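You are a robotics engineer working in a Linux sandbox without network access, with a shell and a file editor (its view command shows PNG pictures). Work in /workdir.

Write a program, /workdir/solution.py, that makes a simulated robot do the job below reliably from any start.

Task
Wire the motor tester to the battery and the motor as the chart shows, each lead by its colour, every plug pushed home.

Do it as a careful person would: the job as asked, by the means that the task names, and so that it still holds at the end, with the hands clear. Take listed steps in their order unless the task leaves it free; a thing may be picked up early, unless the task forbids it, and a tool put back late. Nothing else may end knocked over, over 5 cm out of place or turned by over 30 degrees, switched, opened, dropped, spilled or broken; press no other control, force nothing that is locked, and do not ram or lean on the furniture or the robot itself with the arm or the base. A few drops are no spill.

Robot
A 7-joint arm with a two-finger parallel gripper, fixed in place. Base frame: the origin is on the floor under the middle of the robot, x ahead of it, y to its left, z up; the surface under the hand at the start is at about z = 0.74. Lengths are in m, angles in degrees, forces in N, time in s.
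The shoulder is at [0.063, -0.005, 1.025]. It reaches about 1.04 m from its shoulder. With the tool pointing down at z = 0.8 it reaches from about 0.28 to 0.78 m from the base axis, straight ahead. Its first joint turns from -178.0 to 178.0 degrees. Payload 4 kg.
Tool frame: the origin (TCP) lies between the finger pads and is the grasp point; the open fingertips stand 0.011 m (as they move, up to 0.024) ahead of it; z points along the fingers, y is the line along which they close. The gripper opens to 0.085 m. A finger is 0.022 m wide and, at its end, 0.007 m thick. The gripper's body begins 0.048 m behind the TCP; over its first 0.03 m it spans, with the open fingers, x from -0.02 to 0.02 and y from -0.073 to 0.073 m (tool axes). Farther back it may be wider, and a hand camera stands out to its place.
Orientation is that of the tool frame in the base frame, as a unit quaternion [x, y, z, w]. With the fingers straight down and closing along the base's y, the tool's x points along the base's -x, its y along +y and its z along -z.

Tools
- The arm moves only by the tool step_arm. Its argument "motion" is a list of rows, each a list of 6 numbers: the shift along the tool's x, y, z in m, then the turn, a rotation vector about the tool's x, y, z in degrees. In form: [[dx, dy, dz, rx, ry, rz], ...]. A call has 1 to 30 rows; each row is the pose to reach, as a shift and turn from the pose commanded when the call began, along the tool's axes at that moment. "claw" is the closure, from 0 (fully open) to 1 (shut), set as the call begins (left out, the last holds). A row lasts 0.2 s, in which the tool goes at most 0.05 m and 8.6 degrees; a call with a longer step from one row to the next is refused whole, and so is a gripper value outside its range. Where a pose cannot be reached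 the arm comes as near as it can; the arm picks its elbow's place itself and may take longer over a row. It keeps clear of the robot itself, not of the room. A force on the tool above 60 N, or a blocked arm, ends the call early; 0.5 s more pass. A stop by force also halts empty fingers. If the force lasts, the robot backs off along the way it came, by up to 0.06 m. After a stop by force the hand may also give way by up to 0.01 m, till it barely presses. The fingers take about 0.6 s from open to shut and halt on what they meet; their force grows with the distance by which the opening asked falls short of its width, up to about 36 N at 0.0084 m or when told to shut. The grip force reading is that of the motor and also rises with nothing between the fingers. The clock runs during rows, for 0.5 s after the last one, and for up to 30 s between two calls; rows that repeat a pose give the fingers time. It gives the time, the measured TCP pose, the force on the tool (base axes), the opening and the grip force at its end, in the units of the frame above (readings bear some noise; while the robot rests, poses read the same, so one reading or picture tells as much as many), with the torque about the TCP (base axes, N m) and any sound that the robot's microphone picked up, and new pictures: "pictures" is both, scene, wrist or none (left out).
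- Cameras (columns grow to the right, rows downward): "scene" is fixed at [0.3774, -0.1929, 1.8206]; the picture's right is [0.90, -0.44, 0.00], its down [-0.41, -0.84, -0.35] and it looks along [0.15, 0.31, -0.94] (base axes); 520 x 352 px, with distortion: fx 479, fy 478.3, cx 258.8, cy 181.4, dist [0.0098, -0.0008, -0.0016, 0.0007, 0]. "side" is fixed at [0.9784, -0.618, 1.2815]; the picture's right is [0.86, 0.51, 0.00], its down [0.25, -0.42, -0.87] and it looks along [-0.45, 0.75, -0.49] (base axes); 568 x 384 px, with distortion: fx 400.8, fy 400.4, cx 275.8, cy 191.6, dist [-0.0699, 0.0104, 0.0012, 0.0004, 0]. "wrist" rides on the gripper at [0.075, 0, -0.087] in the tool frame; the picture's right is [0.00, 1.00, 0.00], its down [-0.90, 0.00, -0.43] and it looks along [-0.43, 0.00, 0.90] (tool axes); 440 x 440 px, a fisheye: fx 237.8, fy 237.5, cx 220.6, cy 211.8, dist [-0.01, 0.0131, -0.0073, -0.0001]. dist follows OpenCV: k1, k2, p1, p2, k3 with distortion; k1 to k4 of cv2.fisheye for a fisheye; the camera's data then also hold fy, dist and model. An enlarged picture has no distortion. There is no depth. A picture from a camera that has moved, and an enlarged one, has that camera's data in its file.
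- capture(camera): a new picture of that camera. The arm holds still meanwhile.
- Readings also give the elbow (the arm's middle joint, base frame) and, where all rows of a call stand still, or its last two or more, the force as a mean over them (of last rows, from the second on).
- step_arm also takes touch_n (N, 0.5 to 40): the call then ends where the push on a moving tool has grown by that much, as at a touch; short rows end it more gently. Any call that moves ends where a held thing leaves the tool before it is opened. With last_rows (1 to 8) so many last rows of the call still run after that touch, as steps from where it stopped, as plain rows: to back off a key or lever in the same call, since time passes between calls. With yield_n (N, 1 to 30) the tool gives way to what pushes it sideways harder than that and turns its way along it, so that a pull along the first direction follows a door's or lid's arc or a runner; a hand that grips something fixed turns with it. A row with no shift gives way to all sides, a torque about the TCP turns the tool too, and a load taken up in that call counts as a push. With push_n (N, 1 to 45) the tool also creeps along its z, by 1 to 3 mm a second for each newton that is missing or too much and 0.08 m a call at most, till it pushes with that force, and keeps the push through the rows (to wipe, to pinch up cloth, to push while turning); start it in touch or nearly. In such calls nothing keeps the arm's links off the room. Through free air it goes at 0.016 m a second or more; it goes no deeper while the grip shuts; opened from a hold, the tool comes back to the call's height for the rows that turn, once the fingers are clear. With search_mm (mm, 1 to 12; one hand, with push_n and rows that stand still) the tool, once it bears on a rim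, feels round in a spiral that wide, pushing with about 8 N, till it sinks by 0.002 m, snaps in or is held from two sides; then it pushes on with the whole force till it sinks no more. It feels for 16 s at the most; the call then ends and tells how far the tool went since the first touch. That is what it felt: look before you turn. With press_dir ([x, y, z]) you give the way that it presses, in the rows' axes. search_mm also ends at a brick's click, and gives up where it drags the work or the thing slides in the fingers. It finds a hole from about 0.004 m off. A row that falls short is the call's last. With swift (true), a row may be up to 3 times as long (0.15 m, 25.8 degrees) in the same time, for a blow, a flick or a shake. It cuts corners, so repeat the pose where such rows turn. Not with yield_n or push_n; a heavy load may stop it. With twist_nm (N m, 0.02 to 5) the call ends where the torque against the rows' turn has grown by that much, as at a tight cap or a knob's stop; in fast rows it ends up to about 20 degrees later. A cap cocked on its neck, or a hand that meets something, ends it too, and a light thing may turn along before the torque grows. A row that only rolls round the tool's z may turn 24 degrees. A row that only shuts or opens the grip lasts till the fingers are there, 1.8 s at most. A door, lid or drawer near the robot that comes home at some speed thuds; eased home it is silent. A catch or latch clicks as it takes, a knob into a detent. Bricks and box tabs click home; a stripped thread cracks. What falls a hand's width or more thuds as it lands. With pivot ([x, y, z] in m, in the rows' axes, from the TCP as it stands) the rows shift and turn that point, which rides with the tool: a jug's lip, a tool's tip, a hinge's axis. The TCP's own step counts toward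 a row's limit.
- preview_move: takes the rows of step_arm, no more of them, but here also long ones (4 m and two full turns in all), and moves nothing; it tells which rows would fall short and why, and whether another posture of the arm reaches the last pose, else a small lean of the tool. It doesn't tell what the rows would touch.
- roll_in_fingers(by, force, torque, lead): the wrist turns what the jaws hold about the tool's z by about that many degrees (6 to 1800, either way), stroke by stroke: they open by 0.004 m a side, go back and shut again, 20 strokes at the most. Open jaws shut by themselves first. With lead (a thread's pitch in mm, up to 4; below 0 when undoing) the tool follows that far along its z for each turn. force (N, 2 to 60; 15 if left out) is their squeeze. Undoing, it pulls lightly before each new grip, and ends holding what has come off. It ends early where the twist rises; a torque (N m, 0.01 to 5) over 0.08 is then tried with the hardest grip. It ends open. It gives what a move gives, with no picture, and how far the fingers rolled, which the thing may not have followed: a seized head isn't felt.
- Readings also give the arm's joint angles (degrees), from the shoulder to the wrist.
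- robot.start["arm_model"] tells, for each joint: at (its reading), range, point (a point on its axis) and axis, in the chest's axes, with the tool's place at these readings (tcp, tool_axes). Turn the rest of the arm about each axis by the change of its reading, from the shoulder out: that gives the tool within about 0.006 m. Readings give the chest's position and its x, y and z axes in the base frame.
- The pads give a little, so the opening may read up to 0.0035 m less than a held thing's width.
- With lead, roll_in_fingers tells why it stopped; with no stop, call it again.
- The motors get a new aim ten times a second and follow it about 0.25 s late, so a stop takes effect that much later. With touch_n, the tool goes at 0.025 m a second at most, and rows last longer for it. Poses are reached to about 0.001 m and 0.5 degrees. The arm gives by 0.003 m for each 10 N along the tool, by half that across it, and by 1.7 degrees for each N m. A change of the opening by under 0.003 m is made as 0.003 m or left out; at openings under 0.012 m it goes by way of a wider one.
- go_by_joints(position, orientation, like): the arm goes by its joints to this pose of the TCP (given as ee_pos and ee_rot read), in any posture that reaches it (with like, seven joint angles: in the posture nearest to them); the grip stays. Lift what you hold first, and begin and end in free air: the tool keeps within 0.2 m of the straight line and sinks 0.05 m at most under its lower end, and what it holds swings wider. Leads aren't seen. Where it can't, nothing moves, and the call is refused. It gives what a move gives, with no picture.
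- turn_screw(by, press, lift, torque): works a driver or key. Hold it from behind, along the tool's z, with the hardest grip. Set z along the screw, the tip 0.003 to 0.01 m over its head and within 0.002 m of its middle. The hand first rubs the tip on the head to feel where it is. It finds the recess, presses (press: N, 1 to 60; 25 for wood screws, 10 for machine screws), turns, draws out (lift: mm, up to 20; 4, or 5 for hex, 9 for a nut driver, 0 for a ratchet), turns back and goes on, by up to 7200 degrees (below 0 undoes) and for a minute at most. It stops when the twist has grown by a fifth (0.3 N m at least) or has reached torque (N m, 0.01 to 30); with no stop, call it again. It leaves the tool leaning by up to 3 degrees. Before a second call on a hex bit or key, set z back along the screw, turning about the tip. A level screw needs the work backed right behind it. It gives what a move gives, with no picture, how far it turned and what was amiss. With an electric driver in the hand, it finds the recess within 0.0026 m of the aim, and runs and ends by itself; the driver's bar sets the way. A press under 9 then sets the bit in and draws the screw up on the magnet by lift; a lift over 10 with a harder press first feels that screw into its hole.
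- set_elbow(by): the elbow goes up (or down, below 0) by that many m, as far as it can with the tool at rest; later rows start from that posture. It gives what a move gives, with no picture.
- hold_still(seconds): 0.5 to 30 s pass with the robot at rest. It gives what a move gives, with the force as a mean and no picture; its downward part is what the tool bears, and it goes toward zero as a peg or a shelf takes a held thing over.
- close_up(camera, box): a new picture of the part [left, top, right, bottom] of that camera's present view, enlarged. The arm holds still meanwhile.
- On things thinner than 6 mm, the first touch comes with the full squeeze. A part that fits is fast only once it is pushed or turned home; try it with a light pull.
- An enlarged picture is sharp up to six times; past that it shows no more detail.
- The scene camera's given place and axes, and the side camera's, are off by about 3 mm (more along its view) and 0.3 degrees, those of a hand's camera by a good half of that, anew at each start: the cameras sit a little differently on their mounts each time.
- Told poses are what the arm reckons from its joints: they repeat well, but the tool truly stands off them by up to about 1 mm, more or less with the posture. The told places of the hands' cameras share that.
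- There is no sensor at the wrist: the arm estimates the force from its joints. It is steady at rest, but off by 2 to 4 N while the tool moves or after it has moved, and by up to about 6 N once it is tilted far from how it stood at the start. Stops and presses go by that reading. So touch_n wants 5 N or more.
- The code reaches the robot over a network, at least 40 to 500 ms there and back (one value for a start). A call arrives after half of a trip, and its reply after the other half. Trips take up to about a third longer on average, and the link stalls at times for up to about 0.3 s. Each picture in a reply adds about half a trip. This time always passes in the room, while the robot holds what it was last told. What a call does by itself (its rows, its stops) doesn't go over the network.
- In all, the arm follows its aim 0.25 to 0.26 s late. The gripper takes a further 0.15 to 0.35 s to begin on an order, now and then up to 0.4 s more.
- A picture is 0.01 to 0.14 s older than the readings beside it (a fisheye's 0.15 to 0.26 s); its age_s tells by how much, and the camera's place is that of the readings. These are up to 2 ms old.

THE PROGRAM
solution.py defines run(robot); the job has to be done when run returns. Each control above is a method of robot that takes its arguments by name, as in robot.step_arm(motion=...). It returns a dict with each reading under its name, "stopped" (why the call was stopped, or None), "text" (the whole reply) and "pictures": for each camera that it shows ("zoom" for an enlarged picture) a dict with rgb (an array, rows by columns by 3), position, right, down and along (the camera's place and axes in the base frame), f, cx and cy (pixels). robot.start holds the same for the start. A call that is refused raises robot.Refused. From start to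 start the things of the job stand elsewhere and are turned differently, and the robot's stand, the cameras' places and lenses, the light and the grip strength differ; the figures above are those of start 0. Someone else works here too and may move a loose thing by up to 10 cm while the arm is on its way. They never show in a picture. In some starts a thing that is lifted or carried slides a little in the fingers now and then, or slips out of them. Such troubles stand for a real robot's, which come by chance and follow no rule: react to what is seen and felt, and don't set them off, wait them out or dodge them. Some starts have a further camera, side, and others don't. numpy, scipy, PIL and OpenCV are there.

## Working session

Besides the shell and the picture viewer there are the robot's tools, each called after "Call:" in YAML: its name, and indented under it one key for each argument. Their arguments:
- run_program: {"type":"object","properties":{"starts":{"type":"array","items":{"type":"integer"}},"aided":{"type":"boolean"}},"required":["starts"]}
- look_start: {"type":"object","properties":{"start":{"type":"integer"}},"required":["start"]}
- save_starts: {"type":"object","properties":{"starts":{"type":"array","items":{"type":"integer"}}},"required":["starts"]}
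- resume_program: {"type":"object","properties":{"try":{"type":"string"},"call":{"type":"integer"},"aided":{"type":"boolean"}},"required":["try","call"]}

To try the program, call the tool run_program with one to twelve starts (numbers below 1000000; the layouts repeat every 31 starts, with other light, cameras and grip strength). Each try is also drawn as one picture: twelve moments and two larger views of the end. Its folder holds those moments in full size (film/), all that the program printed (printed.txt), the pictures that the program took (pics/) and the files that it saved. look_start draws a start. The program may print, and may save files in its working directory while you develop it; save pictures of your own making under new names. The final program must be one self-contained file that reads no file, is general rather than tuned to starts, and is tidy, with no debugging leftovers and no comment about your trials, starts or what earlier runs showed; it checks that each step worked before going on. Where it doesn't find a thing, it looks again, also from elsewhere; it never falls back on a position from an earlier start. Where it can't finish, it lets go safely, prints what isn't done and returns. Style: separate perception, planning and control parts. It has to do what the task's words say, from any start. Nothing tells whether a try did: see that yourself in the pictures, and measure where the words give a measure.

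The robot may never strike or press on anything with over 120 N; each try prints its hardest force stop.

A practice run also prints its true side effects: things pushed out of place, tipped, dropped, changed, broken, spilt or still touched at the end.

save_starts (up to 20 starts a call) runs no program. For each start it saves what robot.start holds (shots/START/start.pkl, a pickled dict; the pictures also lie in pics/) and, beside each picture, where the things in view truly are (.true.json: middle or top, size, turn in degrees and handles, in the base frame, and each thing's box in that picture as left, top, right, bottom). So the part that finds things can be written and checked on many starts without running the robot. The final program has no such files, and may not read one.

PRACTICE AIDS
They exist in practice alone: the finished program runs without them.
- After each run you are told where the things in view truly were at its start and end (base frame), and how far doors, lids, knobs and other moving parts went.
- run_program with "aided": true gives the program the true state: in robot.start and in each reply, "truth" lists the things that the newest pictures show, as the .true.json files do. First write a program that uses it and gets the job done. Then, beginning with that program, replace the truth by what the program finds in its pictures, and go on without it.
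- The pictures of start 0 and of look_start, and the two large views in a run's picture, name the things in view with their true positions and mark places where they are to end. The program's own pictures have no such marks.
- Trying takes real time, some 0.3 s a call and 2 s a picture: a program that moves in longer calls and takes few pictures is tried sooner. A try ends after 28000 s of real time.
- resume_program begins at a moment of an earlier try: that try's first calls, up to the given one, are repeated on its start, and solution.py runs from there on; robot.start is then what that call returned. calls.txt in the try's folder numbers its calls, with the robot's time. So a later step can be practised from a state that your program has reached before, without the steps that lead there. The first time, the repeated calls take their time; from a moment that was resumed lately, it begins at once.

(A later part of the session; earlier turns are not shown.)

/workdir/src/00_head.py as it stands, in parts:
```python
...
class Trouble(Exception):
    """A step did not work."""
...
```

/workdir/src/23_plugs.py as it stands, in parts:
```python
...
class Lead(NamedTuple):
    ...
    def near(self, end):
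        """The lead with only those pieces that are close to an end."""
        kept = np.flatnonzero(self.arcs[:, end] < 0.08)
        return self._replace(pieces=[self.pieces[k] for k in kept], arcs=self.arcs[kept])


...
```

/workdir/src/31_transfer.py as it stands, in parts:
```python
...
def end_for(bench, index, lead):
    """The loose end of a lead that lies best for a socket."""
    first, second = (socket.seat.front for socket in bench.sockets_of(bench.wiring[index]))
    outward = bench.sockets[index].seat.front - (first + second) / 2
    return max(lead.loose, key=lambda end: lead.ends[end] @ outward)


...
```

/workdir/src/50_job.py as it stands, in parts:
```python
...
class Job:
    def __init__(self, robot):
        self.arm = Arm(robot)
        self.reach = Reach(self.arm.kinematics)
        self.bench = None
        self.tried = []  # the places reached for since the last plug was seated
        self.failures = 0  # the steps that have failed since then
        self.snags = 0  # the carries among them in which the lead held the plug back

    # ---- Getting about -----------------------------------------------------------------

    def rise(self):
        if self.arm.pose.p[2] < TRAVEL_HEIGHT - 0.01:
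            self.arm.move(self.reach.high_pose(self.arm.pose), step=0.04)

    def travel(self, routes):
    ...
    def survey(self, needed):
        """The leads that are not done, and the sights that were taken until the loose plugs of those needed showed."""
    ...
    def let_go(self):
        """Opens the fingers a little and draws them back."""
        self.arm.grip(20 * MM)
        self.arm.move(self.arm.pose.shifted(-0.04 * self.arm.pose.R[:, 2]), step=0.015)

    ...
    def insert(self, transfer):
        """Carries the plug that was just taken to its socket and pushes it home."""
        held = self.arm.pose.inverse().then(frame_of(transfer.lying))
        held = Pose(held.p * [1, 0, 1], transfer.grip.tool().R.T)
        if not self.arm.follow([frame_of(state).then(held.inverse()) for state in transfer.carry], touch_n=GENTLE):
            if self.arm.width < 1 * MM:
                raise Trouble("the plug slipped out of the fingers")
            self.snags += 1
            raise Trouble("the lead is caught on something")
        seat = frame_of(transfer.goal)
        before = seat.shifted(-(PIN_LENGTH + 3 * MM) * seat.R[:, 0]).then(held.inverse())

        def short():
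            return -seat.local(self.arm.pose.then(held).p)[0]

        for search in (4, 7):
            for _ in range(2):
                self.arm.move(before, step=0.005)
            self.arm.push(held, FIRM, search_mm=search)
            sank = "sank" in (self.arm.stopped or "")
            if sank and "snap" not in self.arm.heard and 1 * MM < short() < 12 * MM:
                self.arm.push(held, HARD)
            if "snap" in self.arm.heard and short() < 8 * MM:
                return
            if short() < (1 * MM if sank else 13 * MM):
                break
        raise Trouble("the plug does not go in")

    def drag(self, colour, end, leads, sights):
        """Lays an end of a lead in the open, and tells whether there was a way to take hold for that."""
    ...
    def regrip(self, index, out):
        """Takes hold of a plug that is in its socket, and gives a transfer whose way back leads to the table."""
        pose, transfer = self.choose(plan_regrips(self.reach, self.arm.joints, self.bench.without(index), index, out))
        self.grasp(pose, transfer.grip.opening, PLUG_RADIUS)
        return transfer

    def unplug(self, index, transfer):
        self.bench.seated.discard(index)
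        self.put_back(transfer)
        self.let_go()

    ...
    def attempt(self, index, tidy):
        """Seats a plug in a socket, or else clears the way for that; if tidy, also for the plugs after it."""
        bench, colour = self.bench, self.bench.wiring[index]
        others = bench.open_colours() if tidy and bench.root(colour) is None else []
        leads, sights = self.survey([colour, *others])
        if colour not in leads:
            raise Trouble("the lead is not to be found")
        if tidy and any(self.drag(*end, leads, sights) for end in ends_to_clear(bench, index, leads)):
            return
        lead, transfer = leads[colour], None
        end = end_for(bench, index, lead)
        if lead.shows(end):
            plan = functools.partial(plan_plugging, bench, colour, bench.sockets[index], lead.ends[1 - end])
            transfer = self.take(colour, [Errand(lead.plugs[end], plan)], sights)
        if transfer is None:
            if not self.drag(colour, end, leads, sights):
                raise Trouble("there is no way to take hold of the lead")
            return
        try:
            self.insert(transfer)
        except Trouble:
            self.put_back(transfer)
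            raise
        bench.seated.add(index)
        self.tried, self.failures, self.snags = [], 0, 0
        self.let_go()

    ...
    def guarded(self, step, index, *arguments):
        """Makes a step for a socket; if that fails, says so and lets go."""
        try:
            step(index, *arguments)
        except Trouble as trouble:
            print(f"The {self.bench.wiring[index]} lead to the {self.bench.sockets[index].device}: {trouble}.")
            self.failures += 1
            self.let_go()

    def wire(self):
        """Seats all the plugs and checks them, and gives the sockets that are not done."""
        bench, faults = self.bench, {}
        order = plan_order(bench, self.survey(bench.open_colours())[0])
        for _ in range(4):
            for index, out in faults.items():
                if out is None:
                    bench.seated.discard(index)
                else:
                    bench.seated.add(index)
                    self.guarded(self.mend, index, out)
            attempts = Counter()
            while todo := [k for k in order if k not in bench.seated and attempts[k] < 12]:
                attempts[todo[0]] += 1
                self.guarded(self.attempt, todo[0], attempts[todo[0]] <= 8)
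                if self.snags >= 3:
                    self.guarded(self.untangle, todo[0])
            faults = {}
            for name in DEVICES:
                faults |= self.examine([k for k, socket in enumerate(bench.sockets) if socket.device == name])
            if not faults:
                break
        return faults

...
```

```bash
cd /workdir && cp -r src tmp/src_v4a && python - <<'EOF'
import re
p='src/50_job.py'
s=open(p).read()
s=s.replace('''        self.snags = 0  # the carries among them in which the lead held the plug back
''','''        self.strain = 0  # the signs, since then, that a lead is tangled
''')
s=s.replace('''            self.snags += 1
            raise Trouble("the lead is caught on something")''','''            self.strain += 2
            raise Trouble("the lead is caught on something")''')
s=s.replace("self.tried, self.failures, self.snags = [], 0, 0","self.tried, self.failures, self.strain = [], 0, 0")
s=s.replace('''        self.snags = 0
        if partner in bench.seated:
            self.unplug(partner, self.regrip(partner, 0))
        leads, sights = self.survey([colour])
        if colour in leads:
            end = end_for(bench, index, leads[colour])
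            self.drag(colour, 1 - end, leads | {colour: leads[colour].near(end)}, sights)
''','''        self.strain = 0
        if partner in bench.seated:
            self.unplug(partner, self.regrip(partner, 0))
        leads, sights = self.survey([colour])
        if colour in leads:
            own = end_for(bench, index, leads[colour])
            for end in (own, 1 - own):
                if self.drag(colour, 1 - end, leads | {colour: leads[colour].near(end)}, sights):
                    break
''')
s=s.replace('''            self.failures += 1
            self.let_go()
''','''            self.failures += 1
            self.strain += 1
            self.let_go()
''')
s=s.replace("if self.snags >= 3:","if self.strain >= 8:")
open(p,'w').write(s)
EOF
grep -n "snags" src/*.py dev/*.py; cat dev/harness.py dev/x_tangle.py dev/x_mend.py dev/x_drop.py dev/mk.sh; cat dev/sum.py
```

```text
# ---------------- dev harness (never part of the final file) ----------------
import pickle, inspect, time as _time, traceback
LOG = []
NOTE = {'ev': []}
def ev(*a):
    NOTE['ev'].append('[%s|%.0f|p%d] ' % (NOTE.get('calls'), NOTE.get('clock', 0), len(LOG)) + ' '.join(str(np.round(x, 2).tolist()) if isinstance(x, (float, np.ndarray)) else str(x) for x in a))
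_close_up = Arm.close_up
def _logged_close_up(self, point, radius):
    view = _close_up(self, point, radius)
    stack = [f.function for f in inspect.stack(0)[1:6] if not f.function.startswith(('<', '_'))]
    LOG.append(dict(jpg=cv2.imencode('.png', view.rgb)[1], position=view.pose.p, right=view.pose.R[:, 0], down=view.pose.R[:, 1], along=view.pose.R[:, 2],
                    f=view.focal[0], cx=view.centre[0], cy=view.centre[1], tag=stack[0], stack=stack, tp=self.pose.p, tR=self.pose.R, q=self.joints,
                    width=self.width, call=NOTE.get('calls', 0), point=np.array(point), what=NOTE.get('what'), held=NOTE.get('held')))
    return view
Arm.close_up = _logged_close_up
def _wrap(owner, name, after, before=None):
    f = owner[name] if isinstance(owner, dict) else getattr(owner, name)
    def _g(*a, **k):
        if before: before(*a, **k)
        try: out = f(*a, **k)
        except Trouble as t:
            if name in ('attempt', 'mend', 'untangle', 'measure_bench', 'read_wiring'): ev('TROUBLE', t)
            raise
        if after: after(out, *a, **k)
        return out
    if isinstance(owner, dict): owner[name] = _g
    else: setattr(owner, name, _g)
def _loc(p): return (NOTE['frame'].local(p) * 1e3).round().astype(int).tolist()
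def _pl(p): return '(%s h%.0f p%.0f m%.2f)' % (_loc(p.middle), wrap(heading_of(p.axis) - heading_of(NOTE['frame'].R[:, 0])), p.pitch, p.match)
def _bench(out, job):
    NOTE['frame'] = job.bench.frame
    ev('calib', job.arm.calibration.joints, job.arm.calibration.camera.p * 1e3)
def _refined(out, *a):
    NOTE['poses'] = {k: tuple(v) for k, v in out[0].items()}; NOTE['calib'] = (out[1].joints, tuple(out[1].camera)); ev('views', dict(out[2]))
def _attempt(job, index, tidy):
    NOTE['what'] = (job.bench.wiring[index], index, set(job.bench.seated)); ev('== attempt', job.bench.wiring[index], index)
def _pushed(out, arm, plug, force, search_mm=0):
    seat = JOB[0].bench.sockets[NOTE['what'][1]].seat; at = arm.pose.then(plug); tip = at.apply([PIN_LENGTH, 0, 0])
    fr = Pose(seat.at(PIN_LENGTH), at.R)
    ev('push', search_mm, 'tip', fr.local(tip) * 1e3, 'ang %.1f' % math.degrees(math.acos(min(1, at.R[:, 0] @ seat.axis))), arm.heard, '|', '' if 'it sank' in (arm.stopped or '') else arm.stopped, 'w %.1f' % (arm.width * 1e3), NOTE['q'])
def _leads(out, job, needed):
    NOTE.setdefault('surveys', []).append((len(LOG), len(out[1])))
    ev('survey', len(out[1]), *['%s:%s' % (c[:3], ','.join('%s%s' % (_loc(l.ends[k])[:2], '' if l.shows(k) else '?') for k in l.loose).replace(' ', '')) for c, l in out[0].items() if c in needed])
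def _took(t, job, *a):
    if t is None: return ev('take', None)
    ev('take tilt %d open %.0f sink %.1f cost %.0f turn %.0f end %.0f roll %.0f w %.1f' % (t.grip.tilt, t.grip.opening * 1e3, t.grip.sink * 1e3, t.cost, t.goal[3] - t.lying[3], wrap(t.goal[3] - job.bench.facing), t.goal[5], job.arm.width * 1e3), 'to', _loc(t.goal[:3]), NOTE['q'])
def _mend(job, index, out):
    NOTE['what'] = (job.bench.wiring[index], index, set(job.bench.seated)); ev('ODD regrip', index, out * 1e3)
JOB = []
_wrap(Job, '__init__', lambda out, job, r: JOB.append(job))
_wrap(Job, 'measure_bench', _bench)
_wrap(globals(), 'refine_devices', _refined)
def _out(out, s, c, seat):
    m = outline_match(s, [(c, SHOULDER)], (seat.front - (out or 0) * seat.axis)[None], seat.axis[None], (0.6, 1.2, 2))[0]
    ev('out', c, _loc(seat.front)[0], 'm', float(m), None if out is None else out * 1e3)
_wrap(globals(), 'stand_out', _out)
_wrap(Job, 'read_wiring', lambda out, job: ev('wiring', ''.join(c[0] if c != 'black' else 'k' for c in job.bench.wiring), _loc(job.bench.chart.p)))
_wrap(Job, 'attempt', None, _attempt)
_wrap(Job, 'mend', None)
_wrap(Job, 'regrip', None, _mend)
_wrap(Job, 'untangle', None, lambda job, i: ev('ODD untangle', i))
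_wrap(Job, 'survey', _leads)
_wrap(Job, 'inspect', lambda out, job, c, p, t: ev('inspect', 'plug' if p.is_plug else 'cable', _pl(out[0]), 'was', _loc(p.middle)))
_wrap(Job, 'take', _took)
_wrap(Job, 'put_back', None, lambda job, t: ev('ODD put back', job.arm.width * 1e3))
_wrap(Job, 'drag', None, lambda job, c, e, leads, s: ev('drag', c, _loc(leads[c].ends[e])))
_wrap(Job, 'grasp', lambda out, job, g, o, r: ev('down err', g.local(job.arm.pose.p) * 1e3))
_wrap(Arm, 'push', _pushed)
class _Robot:
    def __init__(s, r): s.r = r; s.start = r.start; s.Refused = r.Refused
    def __getattr__(s, name):
        f = getattr(s.r, name)
        def call(**kw):
            try: out = f(**kw)
            except s.r.Refused as e:
                ev('REFUSED', name, str(e)[:60], NOTE.get('q'), np.round(kw.get('like', 0)).astype(int).tolist()); raise
            NOTE['calls'] = NOTE.get('calls', 0) + 1
            if name != 'close_up': NOTE.setdefault('log', []).append((NOTE['calls'], name, {k: (v if k != 'motion' else len(v)) for k, v in kw.items()}, out['text']))
            if 'clock' in out: NOTE['clock'] = out['clock']
            if 'joint angles' in out: NOTE['q'] = [round(a) for a in out['joint angles']]
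            if 'push_n' not in kw:
                if out.get('stopped'): ev('STOP', name, out['stopped'][:120], out.get('contact_force'))
                for l in out['text'].splitlines():
                    if l.startswith('heard'): ev('HEARD', name, l)
            return out
        return call
_run = run
def run(robot):
    t = _time.process_time()
    try: _run(_Robot(robot))
    except Exception: ev(traceback.format_exc()[-1200:]); print(traceback.format_exc()[-300:])
    finally:
        if 'frame' in NOTE: NOTE['frame'] = tuple(NOTE['frame'])
        pickle.dump(dict(pics=LOG, note=NOTE), open('log.pkl', 'wb'))
        open('ev.txt', 'w').write('\n'.join(NOTE['ev']) + '\n')
        print('seated', len(JOB[0].bench.seated) if JOB and JOB[0].bench else None, 'cpu %.0f' % (_time.process_time() - t))

# ---- dev: lay the red lead over the yellow one at first, and don't mind crossings
_plan_drags0, _clear0 = plan_drags, ends_to_clear
_T = dict(n=0)
def plan_drags(bench, leads, colour, end, sights, tried):
    _T['n'] += 1
    if _T['n'] == 1 and colour == 'red':
        plug = leads[colour].plugs[end]
        return [Errand(plug, functools.partial(plan_shift, bench, colour, (bench.frame.apply([0.097, -0.237, 0]) - plug.middle) * [1, 1, 0]))]
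    return _plan_drags0(bench, leads, colour, end, sights, tried)
def ends_to_clear(bench, index, leads):
    if _T['n'] == 0: return [('red', end_for(bench, 2, leads['red']))]
    return [e for e in _clear0(bench, index, leads) if e[0] != 'red']
_attempt0 = Job.attempt
def _attempt1(self, index, tidy):
    if index == 2 and not _T.get('forced'):
        _T['forced'] = True; self.failures = 6; tidy = False
    return _attempt0(self, index, tidy)
Job.attempt = _attempt1

# ---- dev: leave some plugs short of home, and report them a second time
_SHORT = {0, 1, 3, 5, 8}
_attempt0, _push0, _examine0, _wire0 = Job.attempt, Arm.push, Job.examine, Job.wire
_ST = dict(index=None, done=set(), round=0)
def _attempt1(self, index, tidy):
    _ST['index'] = index
    try: return _attempt0(self, index, tidy)
    finally: _ST['index'] = None
def _push1(self, plug, force, **o):
    if _ST['index'] in _SHORT and _ST['index'] not in _ST['done'] and o:
        _ST['done'].add(_ST['index'])
        _push0(self, plug, 9, **o)
        seat = JOB[0].bench.sockets[_ST['index']].seat
        at = self.pose.then(plug).p
        short = (seat.front - at) @ seat.axis
        ev('ODD weak push', short * 1e3, self.heard)
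        if short > 6 * MM and self.stopped:
            self.move(self.pose.shifted((short - 5 * MM) * seat.axis), step=0.002)
        elif 'snap' in self.heard:
            self.move(self.pose.shifted(-7 * MM * seat.axis), step=0.002)
        self.heard = 'snap'
        return
    _push0(self, plug, force, **o)
def _examine1(self, indices):
    out = _examine0(self, indices)
    ev('ODD examine', {k: None if v is None else round(float(v) * 1e3, 1) for k, v in out.items()})
    _ST['round'] += 1
    if 6 < _ST['round'] <= 9:
        out |= {k: 0.0 for k in indices if k in _SHORT}
    return out
def _wire1(self):
    for name in DEVICES:
        self.examine([k for k, socket in enumerate(self.bench.sockets) if socket.device == name])
    return _wire0(self)
Job.attempt, Arm.push, Job.examine, Job.wire = _attempt1, _push1, _examine1, _wire1

# ---- dev: let plugs fall on the way, to practise the recovery
import random
_insert0 = Job.insert
_DROP = dict(done=set(), rng=None)
def _insert1(self, transfer):
    index = NOTE['what'][1]
    if _DROP['rng'] is None: _DROP['rng'] = random.Random(int(self.bench.frame.p[0] * 1e6))
    rng = _DROP['rng']
    if index not in _DROP['done']:
        _DROP['done'].add(index)
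        if rng.random() < 0.6:
            k = max(2, round(len(transfer.carry) * rng.uniform(0.35, 1)))
            self.arm.follow([transfer.tool(s) for s in transfer.carry[:k]], touch_n=GENTLE)
            self.arm.grip(30 * MM); self.arm.grip(0)
            ev('ODD drop', k, len(transfer.carry), _loc(transfer.carry[k - 1][:3]), self.arm.width * 1e3)
            raise Trouble('dropped')
    return _insert0(self, transfer)
Job.insert = _insert1
#!/bin/bash
# mk.sh [extra files]: sources + extra + harness -> solution.py
cd /workdir; cat src/*.py "$@" dev/harness.py > solution.py; python -c "import ast;ast.parse(open('solution.py').read())"
"""python -m dev.sum RUN [start]: unusual events"""
import sys,glob,re
for d in sorted(glob.glob('/workdir/runs/%03d_start%s'%(int(sys.argv[1]),sys.argv[2] if len(sys.argv)>2 else '*')),key=lambda d:int(d.split('start')[-1])):
    L=open(d+'/ev.txt').read().splitlines();what='';out=[];nones=0
    for l in L:
        if '== attempt' in l: what=l.split('attempt')[1];continue
        odd=any(k in l for k in ('TROUBLE','STOP','HEARD','REFUSED','Error','File','ODD')) or ('push' in l and 'snap' not in l)
        if 'push' in l and 'tip' in l:
            t=eval(re.search(r'tip (\[.*?\])',l).group(1));odd|=max(map(abs,t))>2.2
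        if 'inspect' in l and float(re.search(r' m(-?[0-9.]+)\)',l).group(1))<0.65: odd=True
        if '] out ' in l and ('None' in l or float(l.split()[-1])>1 or float(l.split()[-2])<0.45): odd=True
        if '] take None' in l: nones+=1
        if odd: out.append('   %s %s'%(what,l[:170]))
    print(d.split('/')[-1],'attempts',sum('== attempt' in l for l in L),'drags',sum('] drag ' in l for l in L),'none',nones,'snaps',sum('snap' in l for l in L));print('\n'.join(out[:int(sys.argv[3]) if len(sys.argv)>3 else 8])) if out else 0
```

```bash
cd /workdir && dev/mk.sh dev/x_tangle.py && echo ok
```

```text
ok
```

Call:
run_program:
  starts: [92,123]

```text
start 92: the program ran to its end; ended at 2857 s after 1469 calls; force stops 11, the hardest at 70 N; side effects: none; picture: runs/038_start92/film.png
truly, at the start (base frame, m): black lead middle [0.292, 0.365, 0.743]; black plug middle [0.216, 0.511, 0.746], turned 54.0 degrees; black plug middle [0.368, 0.218, 0.746], turned 131.0 degrees; red lead middle [0.38, 0.416, 0.743]; red plug middle [0.306, 0.573, 0.746], turned 52.0 degrees; red plug middle [0.466, 0.262, 0.746], turned 78.0 degrees; blue lead middle [0.667, 0.071, 0.743]; blue plug middle [0.556, 0.176, 0.746], turned -134.0 degrees; blue plug middle [0.782, -0.03, 0.746], turned 48.0 degrees; yellow lead middle [0.477, 0.073, 0.743]; yellow plug middle [0.34, 0.14, 0.746], turned -116.0 degrees; yellow plug middle [0.615, 0.006, 0.746], turned 178.0 degrees; orange lead middle [0.562, 0.058, 0.743]; orange plug middle [0.447, 0.158, 0.746], turned 48.0 degrees; orange plug middle [0.674, -0.047, 0.746], turned -180.0 degrees
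truly, at the end (base frame, m): black lead middle [0.425, 0.346, 0.781]; black plug middle [0.457, 0.426, 0.78], turned -15.0 degrees; black plug middle [0.5, 0.303, 0.774], turned 142.0 degrees; red lead middle [0.381, 0.424, 0.826]; red plug middle [0.381, 0.49, 0.781], turned -121.0 degrees; red plug middle [0.376, 0.506, 0.78], turned -151.0 degrees; blue lead middle [0.551, 0.158, 0.763]; blue plug middle [0.535, 0.271, 0.774], turned 33.0 degrees; blue plug middle [0.665, 0.141, 0.774], turned -127.0 degrees; yellow lead middle [0.575, 0.169, 0.782]; yellow plug middle [0.558, 0.246, 0.774], turned -45.0 degrees; yellow plug middle [0.689, 0.116, 0.774], turned -44.0 degrees; orange lead middle [0.598, 0.107, 0.766]; orange plug middle [0.584, 0.222, 0.774], turned 133.0 degrees; orange plug middle [0.714, 0.092, 0.774], turned -36.0 degrees; wiring chart middle [0.636, 0.522, 0.873], turned -52.0 degrees
The red lead to the tester: something is in the fingers' way.
The red lead to the battery: the lead is caught on something.
The red lead to the battery: the lead is caught on something.
The red lead to the battery: the lead is not where it seemed to be.
The red lead to the battery: the lead is not where it seemed to be.
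The red lead to the battery: there is no way to take hold of the lead.
The red lead to the battery: the fingers shut to 5.9 mm instead of 4.0 mm.
The red lead to the battery: there is no way to take hold of the lead.
The red lead to the battery: there is no way to take hold of the lead.
The red lead to the battery: there is no way to take hold of the lead.
The red lead to the battery: something is in the fingers' way.
The red lead to the battery: something is in the fingers' way.
The red lead to the battery: something is in the fingers' way.
The red lead to the battery: there is no way to take hold of the lead.
The red lead to the battery: the lead is not where it seemed to be.
The red lead to the battery: there is no way to take hold of the lead.
The red lead to the battery: there is no way to take hold of the lead.
The red lead to the battery: the lead is not where it seemed to be.
The red lead to the battery: there is no way to take hold of the lead.
The red lead to the battery: there is no way to take hold of the lead.
The red lead to the battery: there is no way to take hold of the lead.
Not done: the red lead is not home in the tester.
seated 10 cpu 109

start 123: the program ran to its end; ended at 1860 s after 1010 calls; force stops 0; side effects: none; picture: runs/038_start123/film.png
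truly, at the start (base frame, m): black lead middle [0.292, 0.365, 0.743]; black plug middle [0.216, 0.511, 0.746], turned 54.0 degrees; black plug middle [0.368, 0.218, 0.746], turned 131.0 degrees; red lead middle [0.38, 0.416, 0.743]; red plug middle [0.306, 0.573, 0.746], turned 52.0 degrees; red plug middle [0.466, 0.262, 0.746], turned 78.0 degrees; blue lead middle [0.667, 0.071, 0.743]; blue plug middle [0.556, 0.176, 0.746], turned -134.0 degrees; blue plug middle [0.782, -0.03, 0.746], turned 48.0 degrees; yellow lead middle [0.477, 0.073, 0.743]; yellow plug middle [0.34, 0.14, 0.746], turned -116.0 degrees; yellow plug middle [0.615, 0.006, 0.746], turned 178.0 degrees; orange lead middle [0.562, 0.058, 0.743]; orange plug middle [0.447, 0.158, 0.746], turned 48.0 degrees; orange plug middle [0.674, -0.047, 0.746], turned -180.0 degrees; wiring chart middle [0.636, 0.522, 0.873], turned -52.0 degrees
truly, at the end (base frame, m): black lead middle [0.435, 0.35, 0.787]; black plug middle [0.457, 0.426, 0.78], turned -16.0 degrees; black plug middle [0.501, 0.305, 0.774], turned 136.0 degrees; red lead middle [0.416, 0.4, 0.796]; red plug middle [0.477, 0.33, 0.774], turned 135.0 degrees; red plug middle [0.376, 0.506, 0.78], turned 60.0 degrees; blue lead middle [0.551, 0.158, 0.763]; blue plug middle [0.534, 0.271, 0.774], turned -28.0 degrees; blue plug middle [0.665, 0.141, 0.774], turned -51.0 degrees; yellow lead middle [0.574, 0.17, 0.78]; yellow plug middle [0.558, 0.246, 0.774], turned -44.0 degrees; yellow plug middle [0.689, 0.116, 0.774], turned -25.0 degrees; orange lead middle [0.598, 0.107, 0.766]; orange plug middle [0.584, 0.222, 0.774], turned 134.0 degrees; orange plug middle [0.714, 0.092, 0.774], turned -50.0 degrees; wiring chart middle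 [0.636, 0.522, 0.873], turned -52.0 degrees
The red lead to the battery: the lead is caught on something.
The red lead to the battery: the plug slipped out of the fingers.
The red lead to the battery: the plug slipped out of the fingers.
The red lead to the battery: the plug slipped out of the fingers.
The red lead to the battery: the lead is not where it seemed to be.
The red lead to the battery: there is no way to take hold of the lead.
The red lead to the tester: the lead is not where it seemed to be.
The red lead to the tester: the lead is not where it seemed to be.
The red lead to the tester: the lead is not where it seemed to be.
The red lead to the tester: something is in the fingers' way.
The red lead to the tester: something is in the fingers' way.
The red lead to the tester: something is in the fingers' way.
seated 10 cpu 75
```

```bash
cd /workdir && grep -n "red" runs/038_start92/ev.txt | head -5; awk '/== attempt red 0/{f=1} f' runs/038_start92/ev.txt | cut -c1-190 | grep -v "down err" | head -190
```

```text
4:[64|127|p23] survey 2 red:[-45,-63],[-372,41] ora:[22,-151],[320,-136] yel:[-41,-238],[242,-141] blu:[86,-62],[386,-47] bla:[-392,-67],[-82,-164]
6:[76|142|p31] survey 2 red:[-45,-63],[-372,41] ora:[22,-151],[320,-136] yel:[-41,-238],[241,-141] blu:[86,-61],[385,-47] bla:[-391,-67],[-83,-163]
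7:[76|142|p31] drag red [-45, -63, 6]
12:[103|200|p41] survey 2 red:[-198,-66],[98,-239] ora:[22,-151],[320,-136] yel:[-41,-239],[242,-141] blu:[86,-62],[385,-47] bla:[-391,-67],[-82,-164]
24:[159|313|p57] survey 2 red:[-197,-66],[98,-239] ora:[22,-151],[320,-136] yel:[-40,-238],[242,-141] bla:[-392,-67],[-82,-164]
[364|760|p113] == attempt red 0
[371|770|p117] survey 1 red:[-159,-70]
[378|789|p119] inspect plug ([-160, -71, 7] h175 p7 m0.94) was [-159, -70, 6]
[382|798|p119] take tilt 35 open 20 sink 4.7 cost 9 turn 125 end -150 roll 0 w 11.6 to [-278, 44, 30] [12, 55, -14, 97, -38, 50, 139]
[383|806|p119] STOP step_arm stopped in row 20: the force on the tool changed by as much as was asked; the commanded pose now lies on the row's line, [3.5, -3.9, -0.3]
[383|806|p119] ODD put back 11.6
[385|816|p119] TROUBLE the lead is caught on something
[387|819|p119] == attempt red 0
[394|832|p123] survey 1 red:[-168,-58]
[401|854|p125] inspect plug ([-169, -59, 9] h-158 p-17 m0.87) was [-168, -58, 6]
[405|864|p125] take tilt 45 open 20 sink 4.7 cost 1 turn 8 end 120 roll 0 w 12.5 to [-278, 44, 30] [12, 61, -39, 83, 11, 58, 112]
[406|872|p125] STOP step_arm stopped in row 14: the force on the tool changed by as much as was asked; the commanded pose now lies on the row's line, [3.2, -3.7, -1.4]
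[406|872|p125] ODD put back 11.6
[408|882|p125] TROUBLE the lead is caught on something
[410|885|p125] == attempt red 0
[417|898|p129] survey 1 red:[-172,-60]
[417|898|p129] take None
[417|898|p129] drag red [-172, -60, 6]
[424|911|p131] TROUBLE the lead is not where it seemed to be
[426|914|p131] == attempt red 0
[433|921|p135] survey 1 red:[-172,-60]
[433|921|p135] take None
[433|921|p135] drag red [-172, -60, 6]
[440|934|p137] TROUBLE the lead is not where it seemed to be
[442|937|p137] ODD untangle 0
[442|937|p137] ODD regrip 2 0.0
[449|952|p137] ODD put back 11.6
[450|954|p137] HEARD step_arm heard: pop
[451|961|p137] STOP step_arm stopped in row 17: the force on the tool changed by as much as was asked; the commanded pose now lies on the row's line, [6.6, -0.4, -3.0]
[478|997|p153] survey 4 red:[-115,-66],[-85,-90]
[478|997|p153] drag red [-85, -90, 6]
[485|1015|p155] inspect plug ([-115, -67, 6] h97 p0 m0.74) was [-115, -66, 6]
[489|1023|p155] take tilt 0 open 20 sink 4.7 cost 48 turn 0 end -173 roll 0 w 11.6 to [-453, -81, 10] [6, 63, -63, 100, 65, 62, 138]
[490|1029|p155] STOP step_arm stopped in row 7: the force on the tool changed by as much as was asked; the commanded pose now lies on the row's line,  [7.1, -3.3, -1.3]
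[490|1029|p155] ODD put back 11.6
[494|1039|p155] == attempt red 2
[501|1053|p159] survey 1 red:[-62,-89],[-114,-74]
[508|1076|p161] inspect plug ([-63, -90, 10] h-151 p-16 m0.87) was [-62, -89, 6]
[512|1084|p161] take tilt 10 open 20 sink 4.7 cost 16 turn 241 end 0 roll 0 w 12.5 to [-82, 0, 34] [16, 46, -34, 108, -130, -40, -98]
[518|1107|p161] push 4 tip [1.09, 0.45, 0.55] ang 1.9 heard: snap |  w 12.5 [-1, 73, -81, 97, -99, -75, 130]
[520|1111|p161] == attempt red 0
[527|1117|p165] survey 1 red:[-96,-60]
[527|1117|p165] take None
[527|1117|p165] drag red [-96, -60, 6]
[527|1117|p165] take None
[527|1117|p165] TROUBLE there is no way to take hold of the lead
[529|1123|p165] == attempt red 0
[535|1126|p169] survey 1 red:[-96,-60]
[535|1126|p169] take None
[535|1126|p169] drag red [-96, -60, 6]
[542|1138|p171] inspect cable ([-60, -69, 14] h-124 p0 m0.96) was [-57, -71, 2]
[546|1146|p171] take tilt 0 open 14 sink 4.7 cost 27 turn 50 end 16 roll 0 w 4.3 to [-49, -155, 6] [1, 61, -61, 98, -118, -61, 107]
[547|1149|p171] STOP step_arm stopped in row 4: the force on the tool changed by as much as was asked; the commanded pose now lies on the row's line,  [3.3, 2.1, -4.0]
[547|1149|p171] ODD put back 4.0
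[551|1156|p171] == attempt red 0
[558|1162|p175] survey 1 red:[-93,-59]
[558|1162|p175] take None
[558|1162|p175] drag red [-93, -59, 6]
[565|1174|p177] inspect cable ([-58, -67, 27] h-131 p0 m0.94) was [-55, -70, 2]
[569|1187|p177] TROUBLE the fingers shut to 5.9 mm instead of 4.0 mm
[571|1190|p177] == attempt red 0
[578|1196|p181] survey 1 red:[-93,-58]
[578|1196|p181] take None
[578|1196|p181] drag red [-93, -58, 6]
[578|1196|p181] take None
[578|1196|p181] TROUBLE there is no way to take hold of the lead
[580|1201|p181] == attempt red 0
[586|1204|p185] survey 1 red:[-93,-58]
[586|1204|p185] take None
[586|1204|p185] drag red [-93, -58, 6]
[586|1204|p185] take None
[586|1204|p185] TROUBLE there is no way to take hold of the lead
[588|1210|p185] == attempt red 0
[594|1213|p189] survey 1 red:[-93,-58]
[594|1213|p189] take None
[594|1213|p189] drag red [-93, -58, 6]
[594|1213|p189] take None
[594|1213|p189] TROUBLE there is no way to take hold of the lead
[596|1218|p189] == attempt red 0
[602|1221|p193] survey 1 red:[-93,-58]
[602|1221|p193] take None
[602|1221|p193] drag red [-93, -58, 6]
[609|1234|p195] inspect cable ([-56, -64, 27] h-133 p0 m0.98) was [-53, -67, 2]
[613|1246|p195] take tilt 0 open 14 sink 4.7 cost 34 turn 53 end 10 roll 0 w 5.6 to [-58, -164, 6] [2, 59, -60, 97, -122, -61, 100]
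[614|1248|p195] STOP step_arm stopped in row 3: the force on the tool changed by as much as was asked; the commanded pose now lies on the row's line,  [4.7, 3.4, -5.7]
[614|1248|p195] ODD put back 5.9
[618|1254|p195] == attempt red 0
[625|1260|p199] survey 1 red:[-88,-63]
[625|1260|p199] take None
[625|1260|p199] drag red [-88, -63, 6]
[632|1287|p201] inspect plug ([-88, -63, 6] h78 p0 m0.74) was [-88, -63, 6]
[635|1292|p201] STOP step_arm stopped in row 6: the force on the tool changed by as much as was asked; the commanded pose now lies on the row's line,  [1.2, -1.7, 4.8]
[635|1292|p201] TROUBLE something is in the fingers' way
[642|1303|p202] out red -82 m 0.54 -0.5
[642|1303|p202] out black -47 m 0.5 1.0
[642|1303|p202] out blue 0 m 0.76 -0.25
[642|1303|p202] out yellow 35 m 0.87 1.25
[642|1303|p202] out orange 70 m 0.85 0.0
[647|1311|p203] out blue 184 m 0.95 0.25
[647|1311|p203] out yellow 219 m 0.8 0.75
[647|1311|p203] out orange 254 m 0.93 0.25
[652|1324|p204] out red -278 m 0.0 None
[652|1324|p204] out black -164 m 0.92 0.25
[657|1332|p205] out red -278 m 0.0 None
[662|1341|p206] out red -278 m 0.0 None
[662|1341|p206] == attempt red 0
[669|1353|p210] survey 1 red:[-88,-62]
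[669|1353|p210] take None
[669|1353|p210] drag red [-88, -62, 6]
[676|1367|p212] inspect plug ([-88, -63, 6] h77 p0 m0.73) was [-88, -62, 6]
[679|1373|p212] TROUBLE something is in the fingers' way
[681|1377|p212] == attempt red 0
[688|1384|p216] survey 1 red:[-88,-61]
[688|1384|p216] take None
[688|1384|p216] drag red [-88, -61, 6]
[695|1397|p218] inspect plug ([-88, -62, 6] h77 p0 m0.68) was [-88, -61, 6]
[699|1409|p218] TROUBLE something is in the fingers' way
[701|1412|p218] ODD untangle 0
[701|1412|p218] ODD regrip 2 0.0
[708|1430|p218] ODD put back 12.5
[709|1432|p218] HEARD step_arm heard: pop
[720|1457|p222] survey 1 red:[-94,-129],[-69,-41]
[720|1457|p222] drag red [-69, -41, 6]
[727|1472|p224] inspect cable ([-42, -111, 22] h172 p0 m0.87) was [-41, -108, 2]
[731|1480|p224] take tilt 0 open 14 sink 4.7 cost 0 turn 0 end -98 roll 0 w 2.6 to [-353, -127, 6] [28, 39, -6, 107, 7, 34, -90]
[732|1490|p224] STOP step_arm stopped in row 13: the force on the tool changed by as much as was asked; the commanded pose now lies on the row's line, [7.0, -3.0, -0.8]
[732|1490|p224] ODD put back 2.6
[736|1505|p224] == attempt red 2
[749|1521|p232] survey 2 red:[13,-137],[-94,-122]
[756|1538|p234] inspect plug ([12, -137, 6] h10 p0 m0.89) was [13, -137, 6]
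[760|1546|p234] take tilt 10 open 20 sink 4.7 cost 0 turn 80 end 0 roll 0 w 11.9 to [-82, 0, 34] [30, 39, -2, 115, 26, 24, -89]
[765|1565|p234] push 4 tip [-0.2, 0.4, 0.81] ang 1.9 heard: snap |  w 11.6 [18, 46, -32, 98, 36, 38, -23]
[767|1568|p234] == attempt red 0
[774|1574|p238] survey 1 red:[-120,-131]
[774|1574|p238] REFUSED go_by_joints it found no way there; nothing moved [0, 18, -72, 97, 17, 78, -30] [60, 19, -40, 110, -132, -89, 39]
[774|1574|p238] REFUSED go_by_joints it found no way there; nothing moved [0, 18, -72, 97, 17, 78, -30] [72, 25, -35, 111, -129, -96, 30]
[774|1574|p238] REFUSED go_by_joints it found no way there; nothing moved [0, 18, -72, 97, 17, 78, -30] [45, 29, -66, 110, -126, -100, 30]
[781|1603|p240] inspect plug ([-120, -132, 6] h21 p0 m0.80) was [-120, -131, 6]
[785|1612|p240] take tilt 55 open 16 sink 4.7 cost 31 turn -171 end 120 roll 0 w 11.6 to [-278, 44, 30] [57, 65, -35, 116, -96, -87, -1]
[790|1635|p240] push 4 tip [-0.71, -0.06, 1.41] ang 1.4 heard: snap |  w 11.6 [75, 55, -5, 78, -131, -60, -124]
[797|1656|p241] out red -82 m 0.74 0.0
[797|1656|p241] out black -47 m 0.6 1.5
[797|1656|p241] out blue 0 m 0.79 -0.25
[797|1656|p241] out yellow 35 m 0.85 1.75
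[797|1656|p241] out orange 70 m 0.92 -0.25
[802|1664|p242] out blue 184 m 0.89 0.25
[802|1664|p242] out yellow 219 m 0.72 1.0
[802|1664|p242] out orange 254 m 0.84 0.25
[807|1676|p243] out red -278 m 0.62 3.75
[807|1676|p243] out black -164 m 0.98 0.25
[812|1684|p244] out red -278 m 0.48 6.25
[817|1693|p245] out red -278 m 0.74 4.25
[817|1693|p245] ODD regrip 0 4.25
[825|1712|p245] push 0 tip [-0.85, 1.32, 0.67] ang 1.5  | None w 12.9 [81, 50, 1, 106, 89, 40, 35]
[825|1712|p245] ODD put back 12.9
[827|1715|p245] STOP step_arm stopped in row 1: the force on the tool passed its limit at 60 N (the readings are from after the stop); the commanded p [-0.4, 0.2, 1.1]
[827|1715|p245] HEARD step_arm heard: pop
[829|1719|p245] == attempt red 0
[854|1755|p261] survey 4 red:[-167,-7]?
[854|1755|p261] drag red [-167, -7, 2]
[861|1769|p263] inspect cable ([-141, -28, 35] h144 p0 m0.91) was [-143, -32, 2]
[865|1776|p263] take tilt 0 open 14 sink 4.7 cost 0 turn 51 end 105 roll 0 w 2.6 to [-225, -74, 6] [36, 45, -14, 92, 14, 45, 43]
[866|1779|p263] STOP step_arm stopped in row 5: the force on the tool changed by as much as was asked; the commanded pose now lies on the row's line,  [5.0, -5.8, -3.5]
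[866|1779|p263] ODD put back 2.6
[870|1786|p263] == attempt red 0
[895|1821|p279] survey 4 red:[-171,-7]?
[895|1821|p279] drag red [-171, -7, 2]
[902|1835|p281] inspect cable ([-137, -38, 22] h141 p0 m0.46) was [-137, -36, 2]
[906|1843|p281] take tilt 0 open 14 sink 4.7 cost 17 turn 58 end 109 roll 0 w 2.3 to [-221, -84, 6] [36, 45, -13, 94, 14, 42, 41]
[907|1846|p281] STOP step_arm stopped in row 3: the force on the tool changed by as much as was asked; the commanded pose now lies on the row's line,  [4.6, -4.0, -6.0]
[907|1846|p281] ODD put back 2.3
[911|1852|p281] == attempt red 0
[936|1887|p297] survey 4 red:[-170,-7]?
[936|1887|p297] drag red [-170, -7, 2]
[936|1887|p297] take None
[936|1887|p297] TROUBLE there is no way to take hold of the lead
[938|1893|p297] == attempt red 0
[962|1922|p313] survey 4 red:[-171,-7]?
[962|1922|p313] drag red [-171, -7, 2]
[969|1935|p315] TROUBLE the lead is not where it seemed to be
[971|1938|p315] == attempt red 0
[996|1972|p331] survey 4 red:[-171,-7]?
[996|1972|p331] drag red [-171, -7, 2]
[1003|1987|p333] inspect cable ([-164, -11, 41] h138 p0 m0.93) was [-166, -12, 2]
[1007|1994|p333] take tilt 0 open 14 sink 4.7 cost 66 turn 58 end 106 roll 0 w 3.3 to [-248, -85, 6] [59, 46, 20, 89, -19, 49, 61]
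[1008|1998|p333] STOP step_arm stopped in row 7: the force on the tool changed by as much as was asked; the commanded pose now lies on the row's line,  [5.5, -5.1, -1.4]
[1008|1998|p333] ODD put back 3.3
[1012|2006|p333] == attempt red 0
[1037|2041|p349] survey 4 red:[-178,-8]?
[1037|2041|p349] drag red [-178, -8, 2]
```

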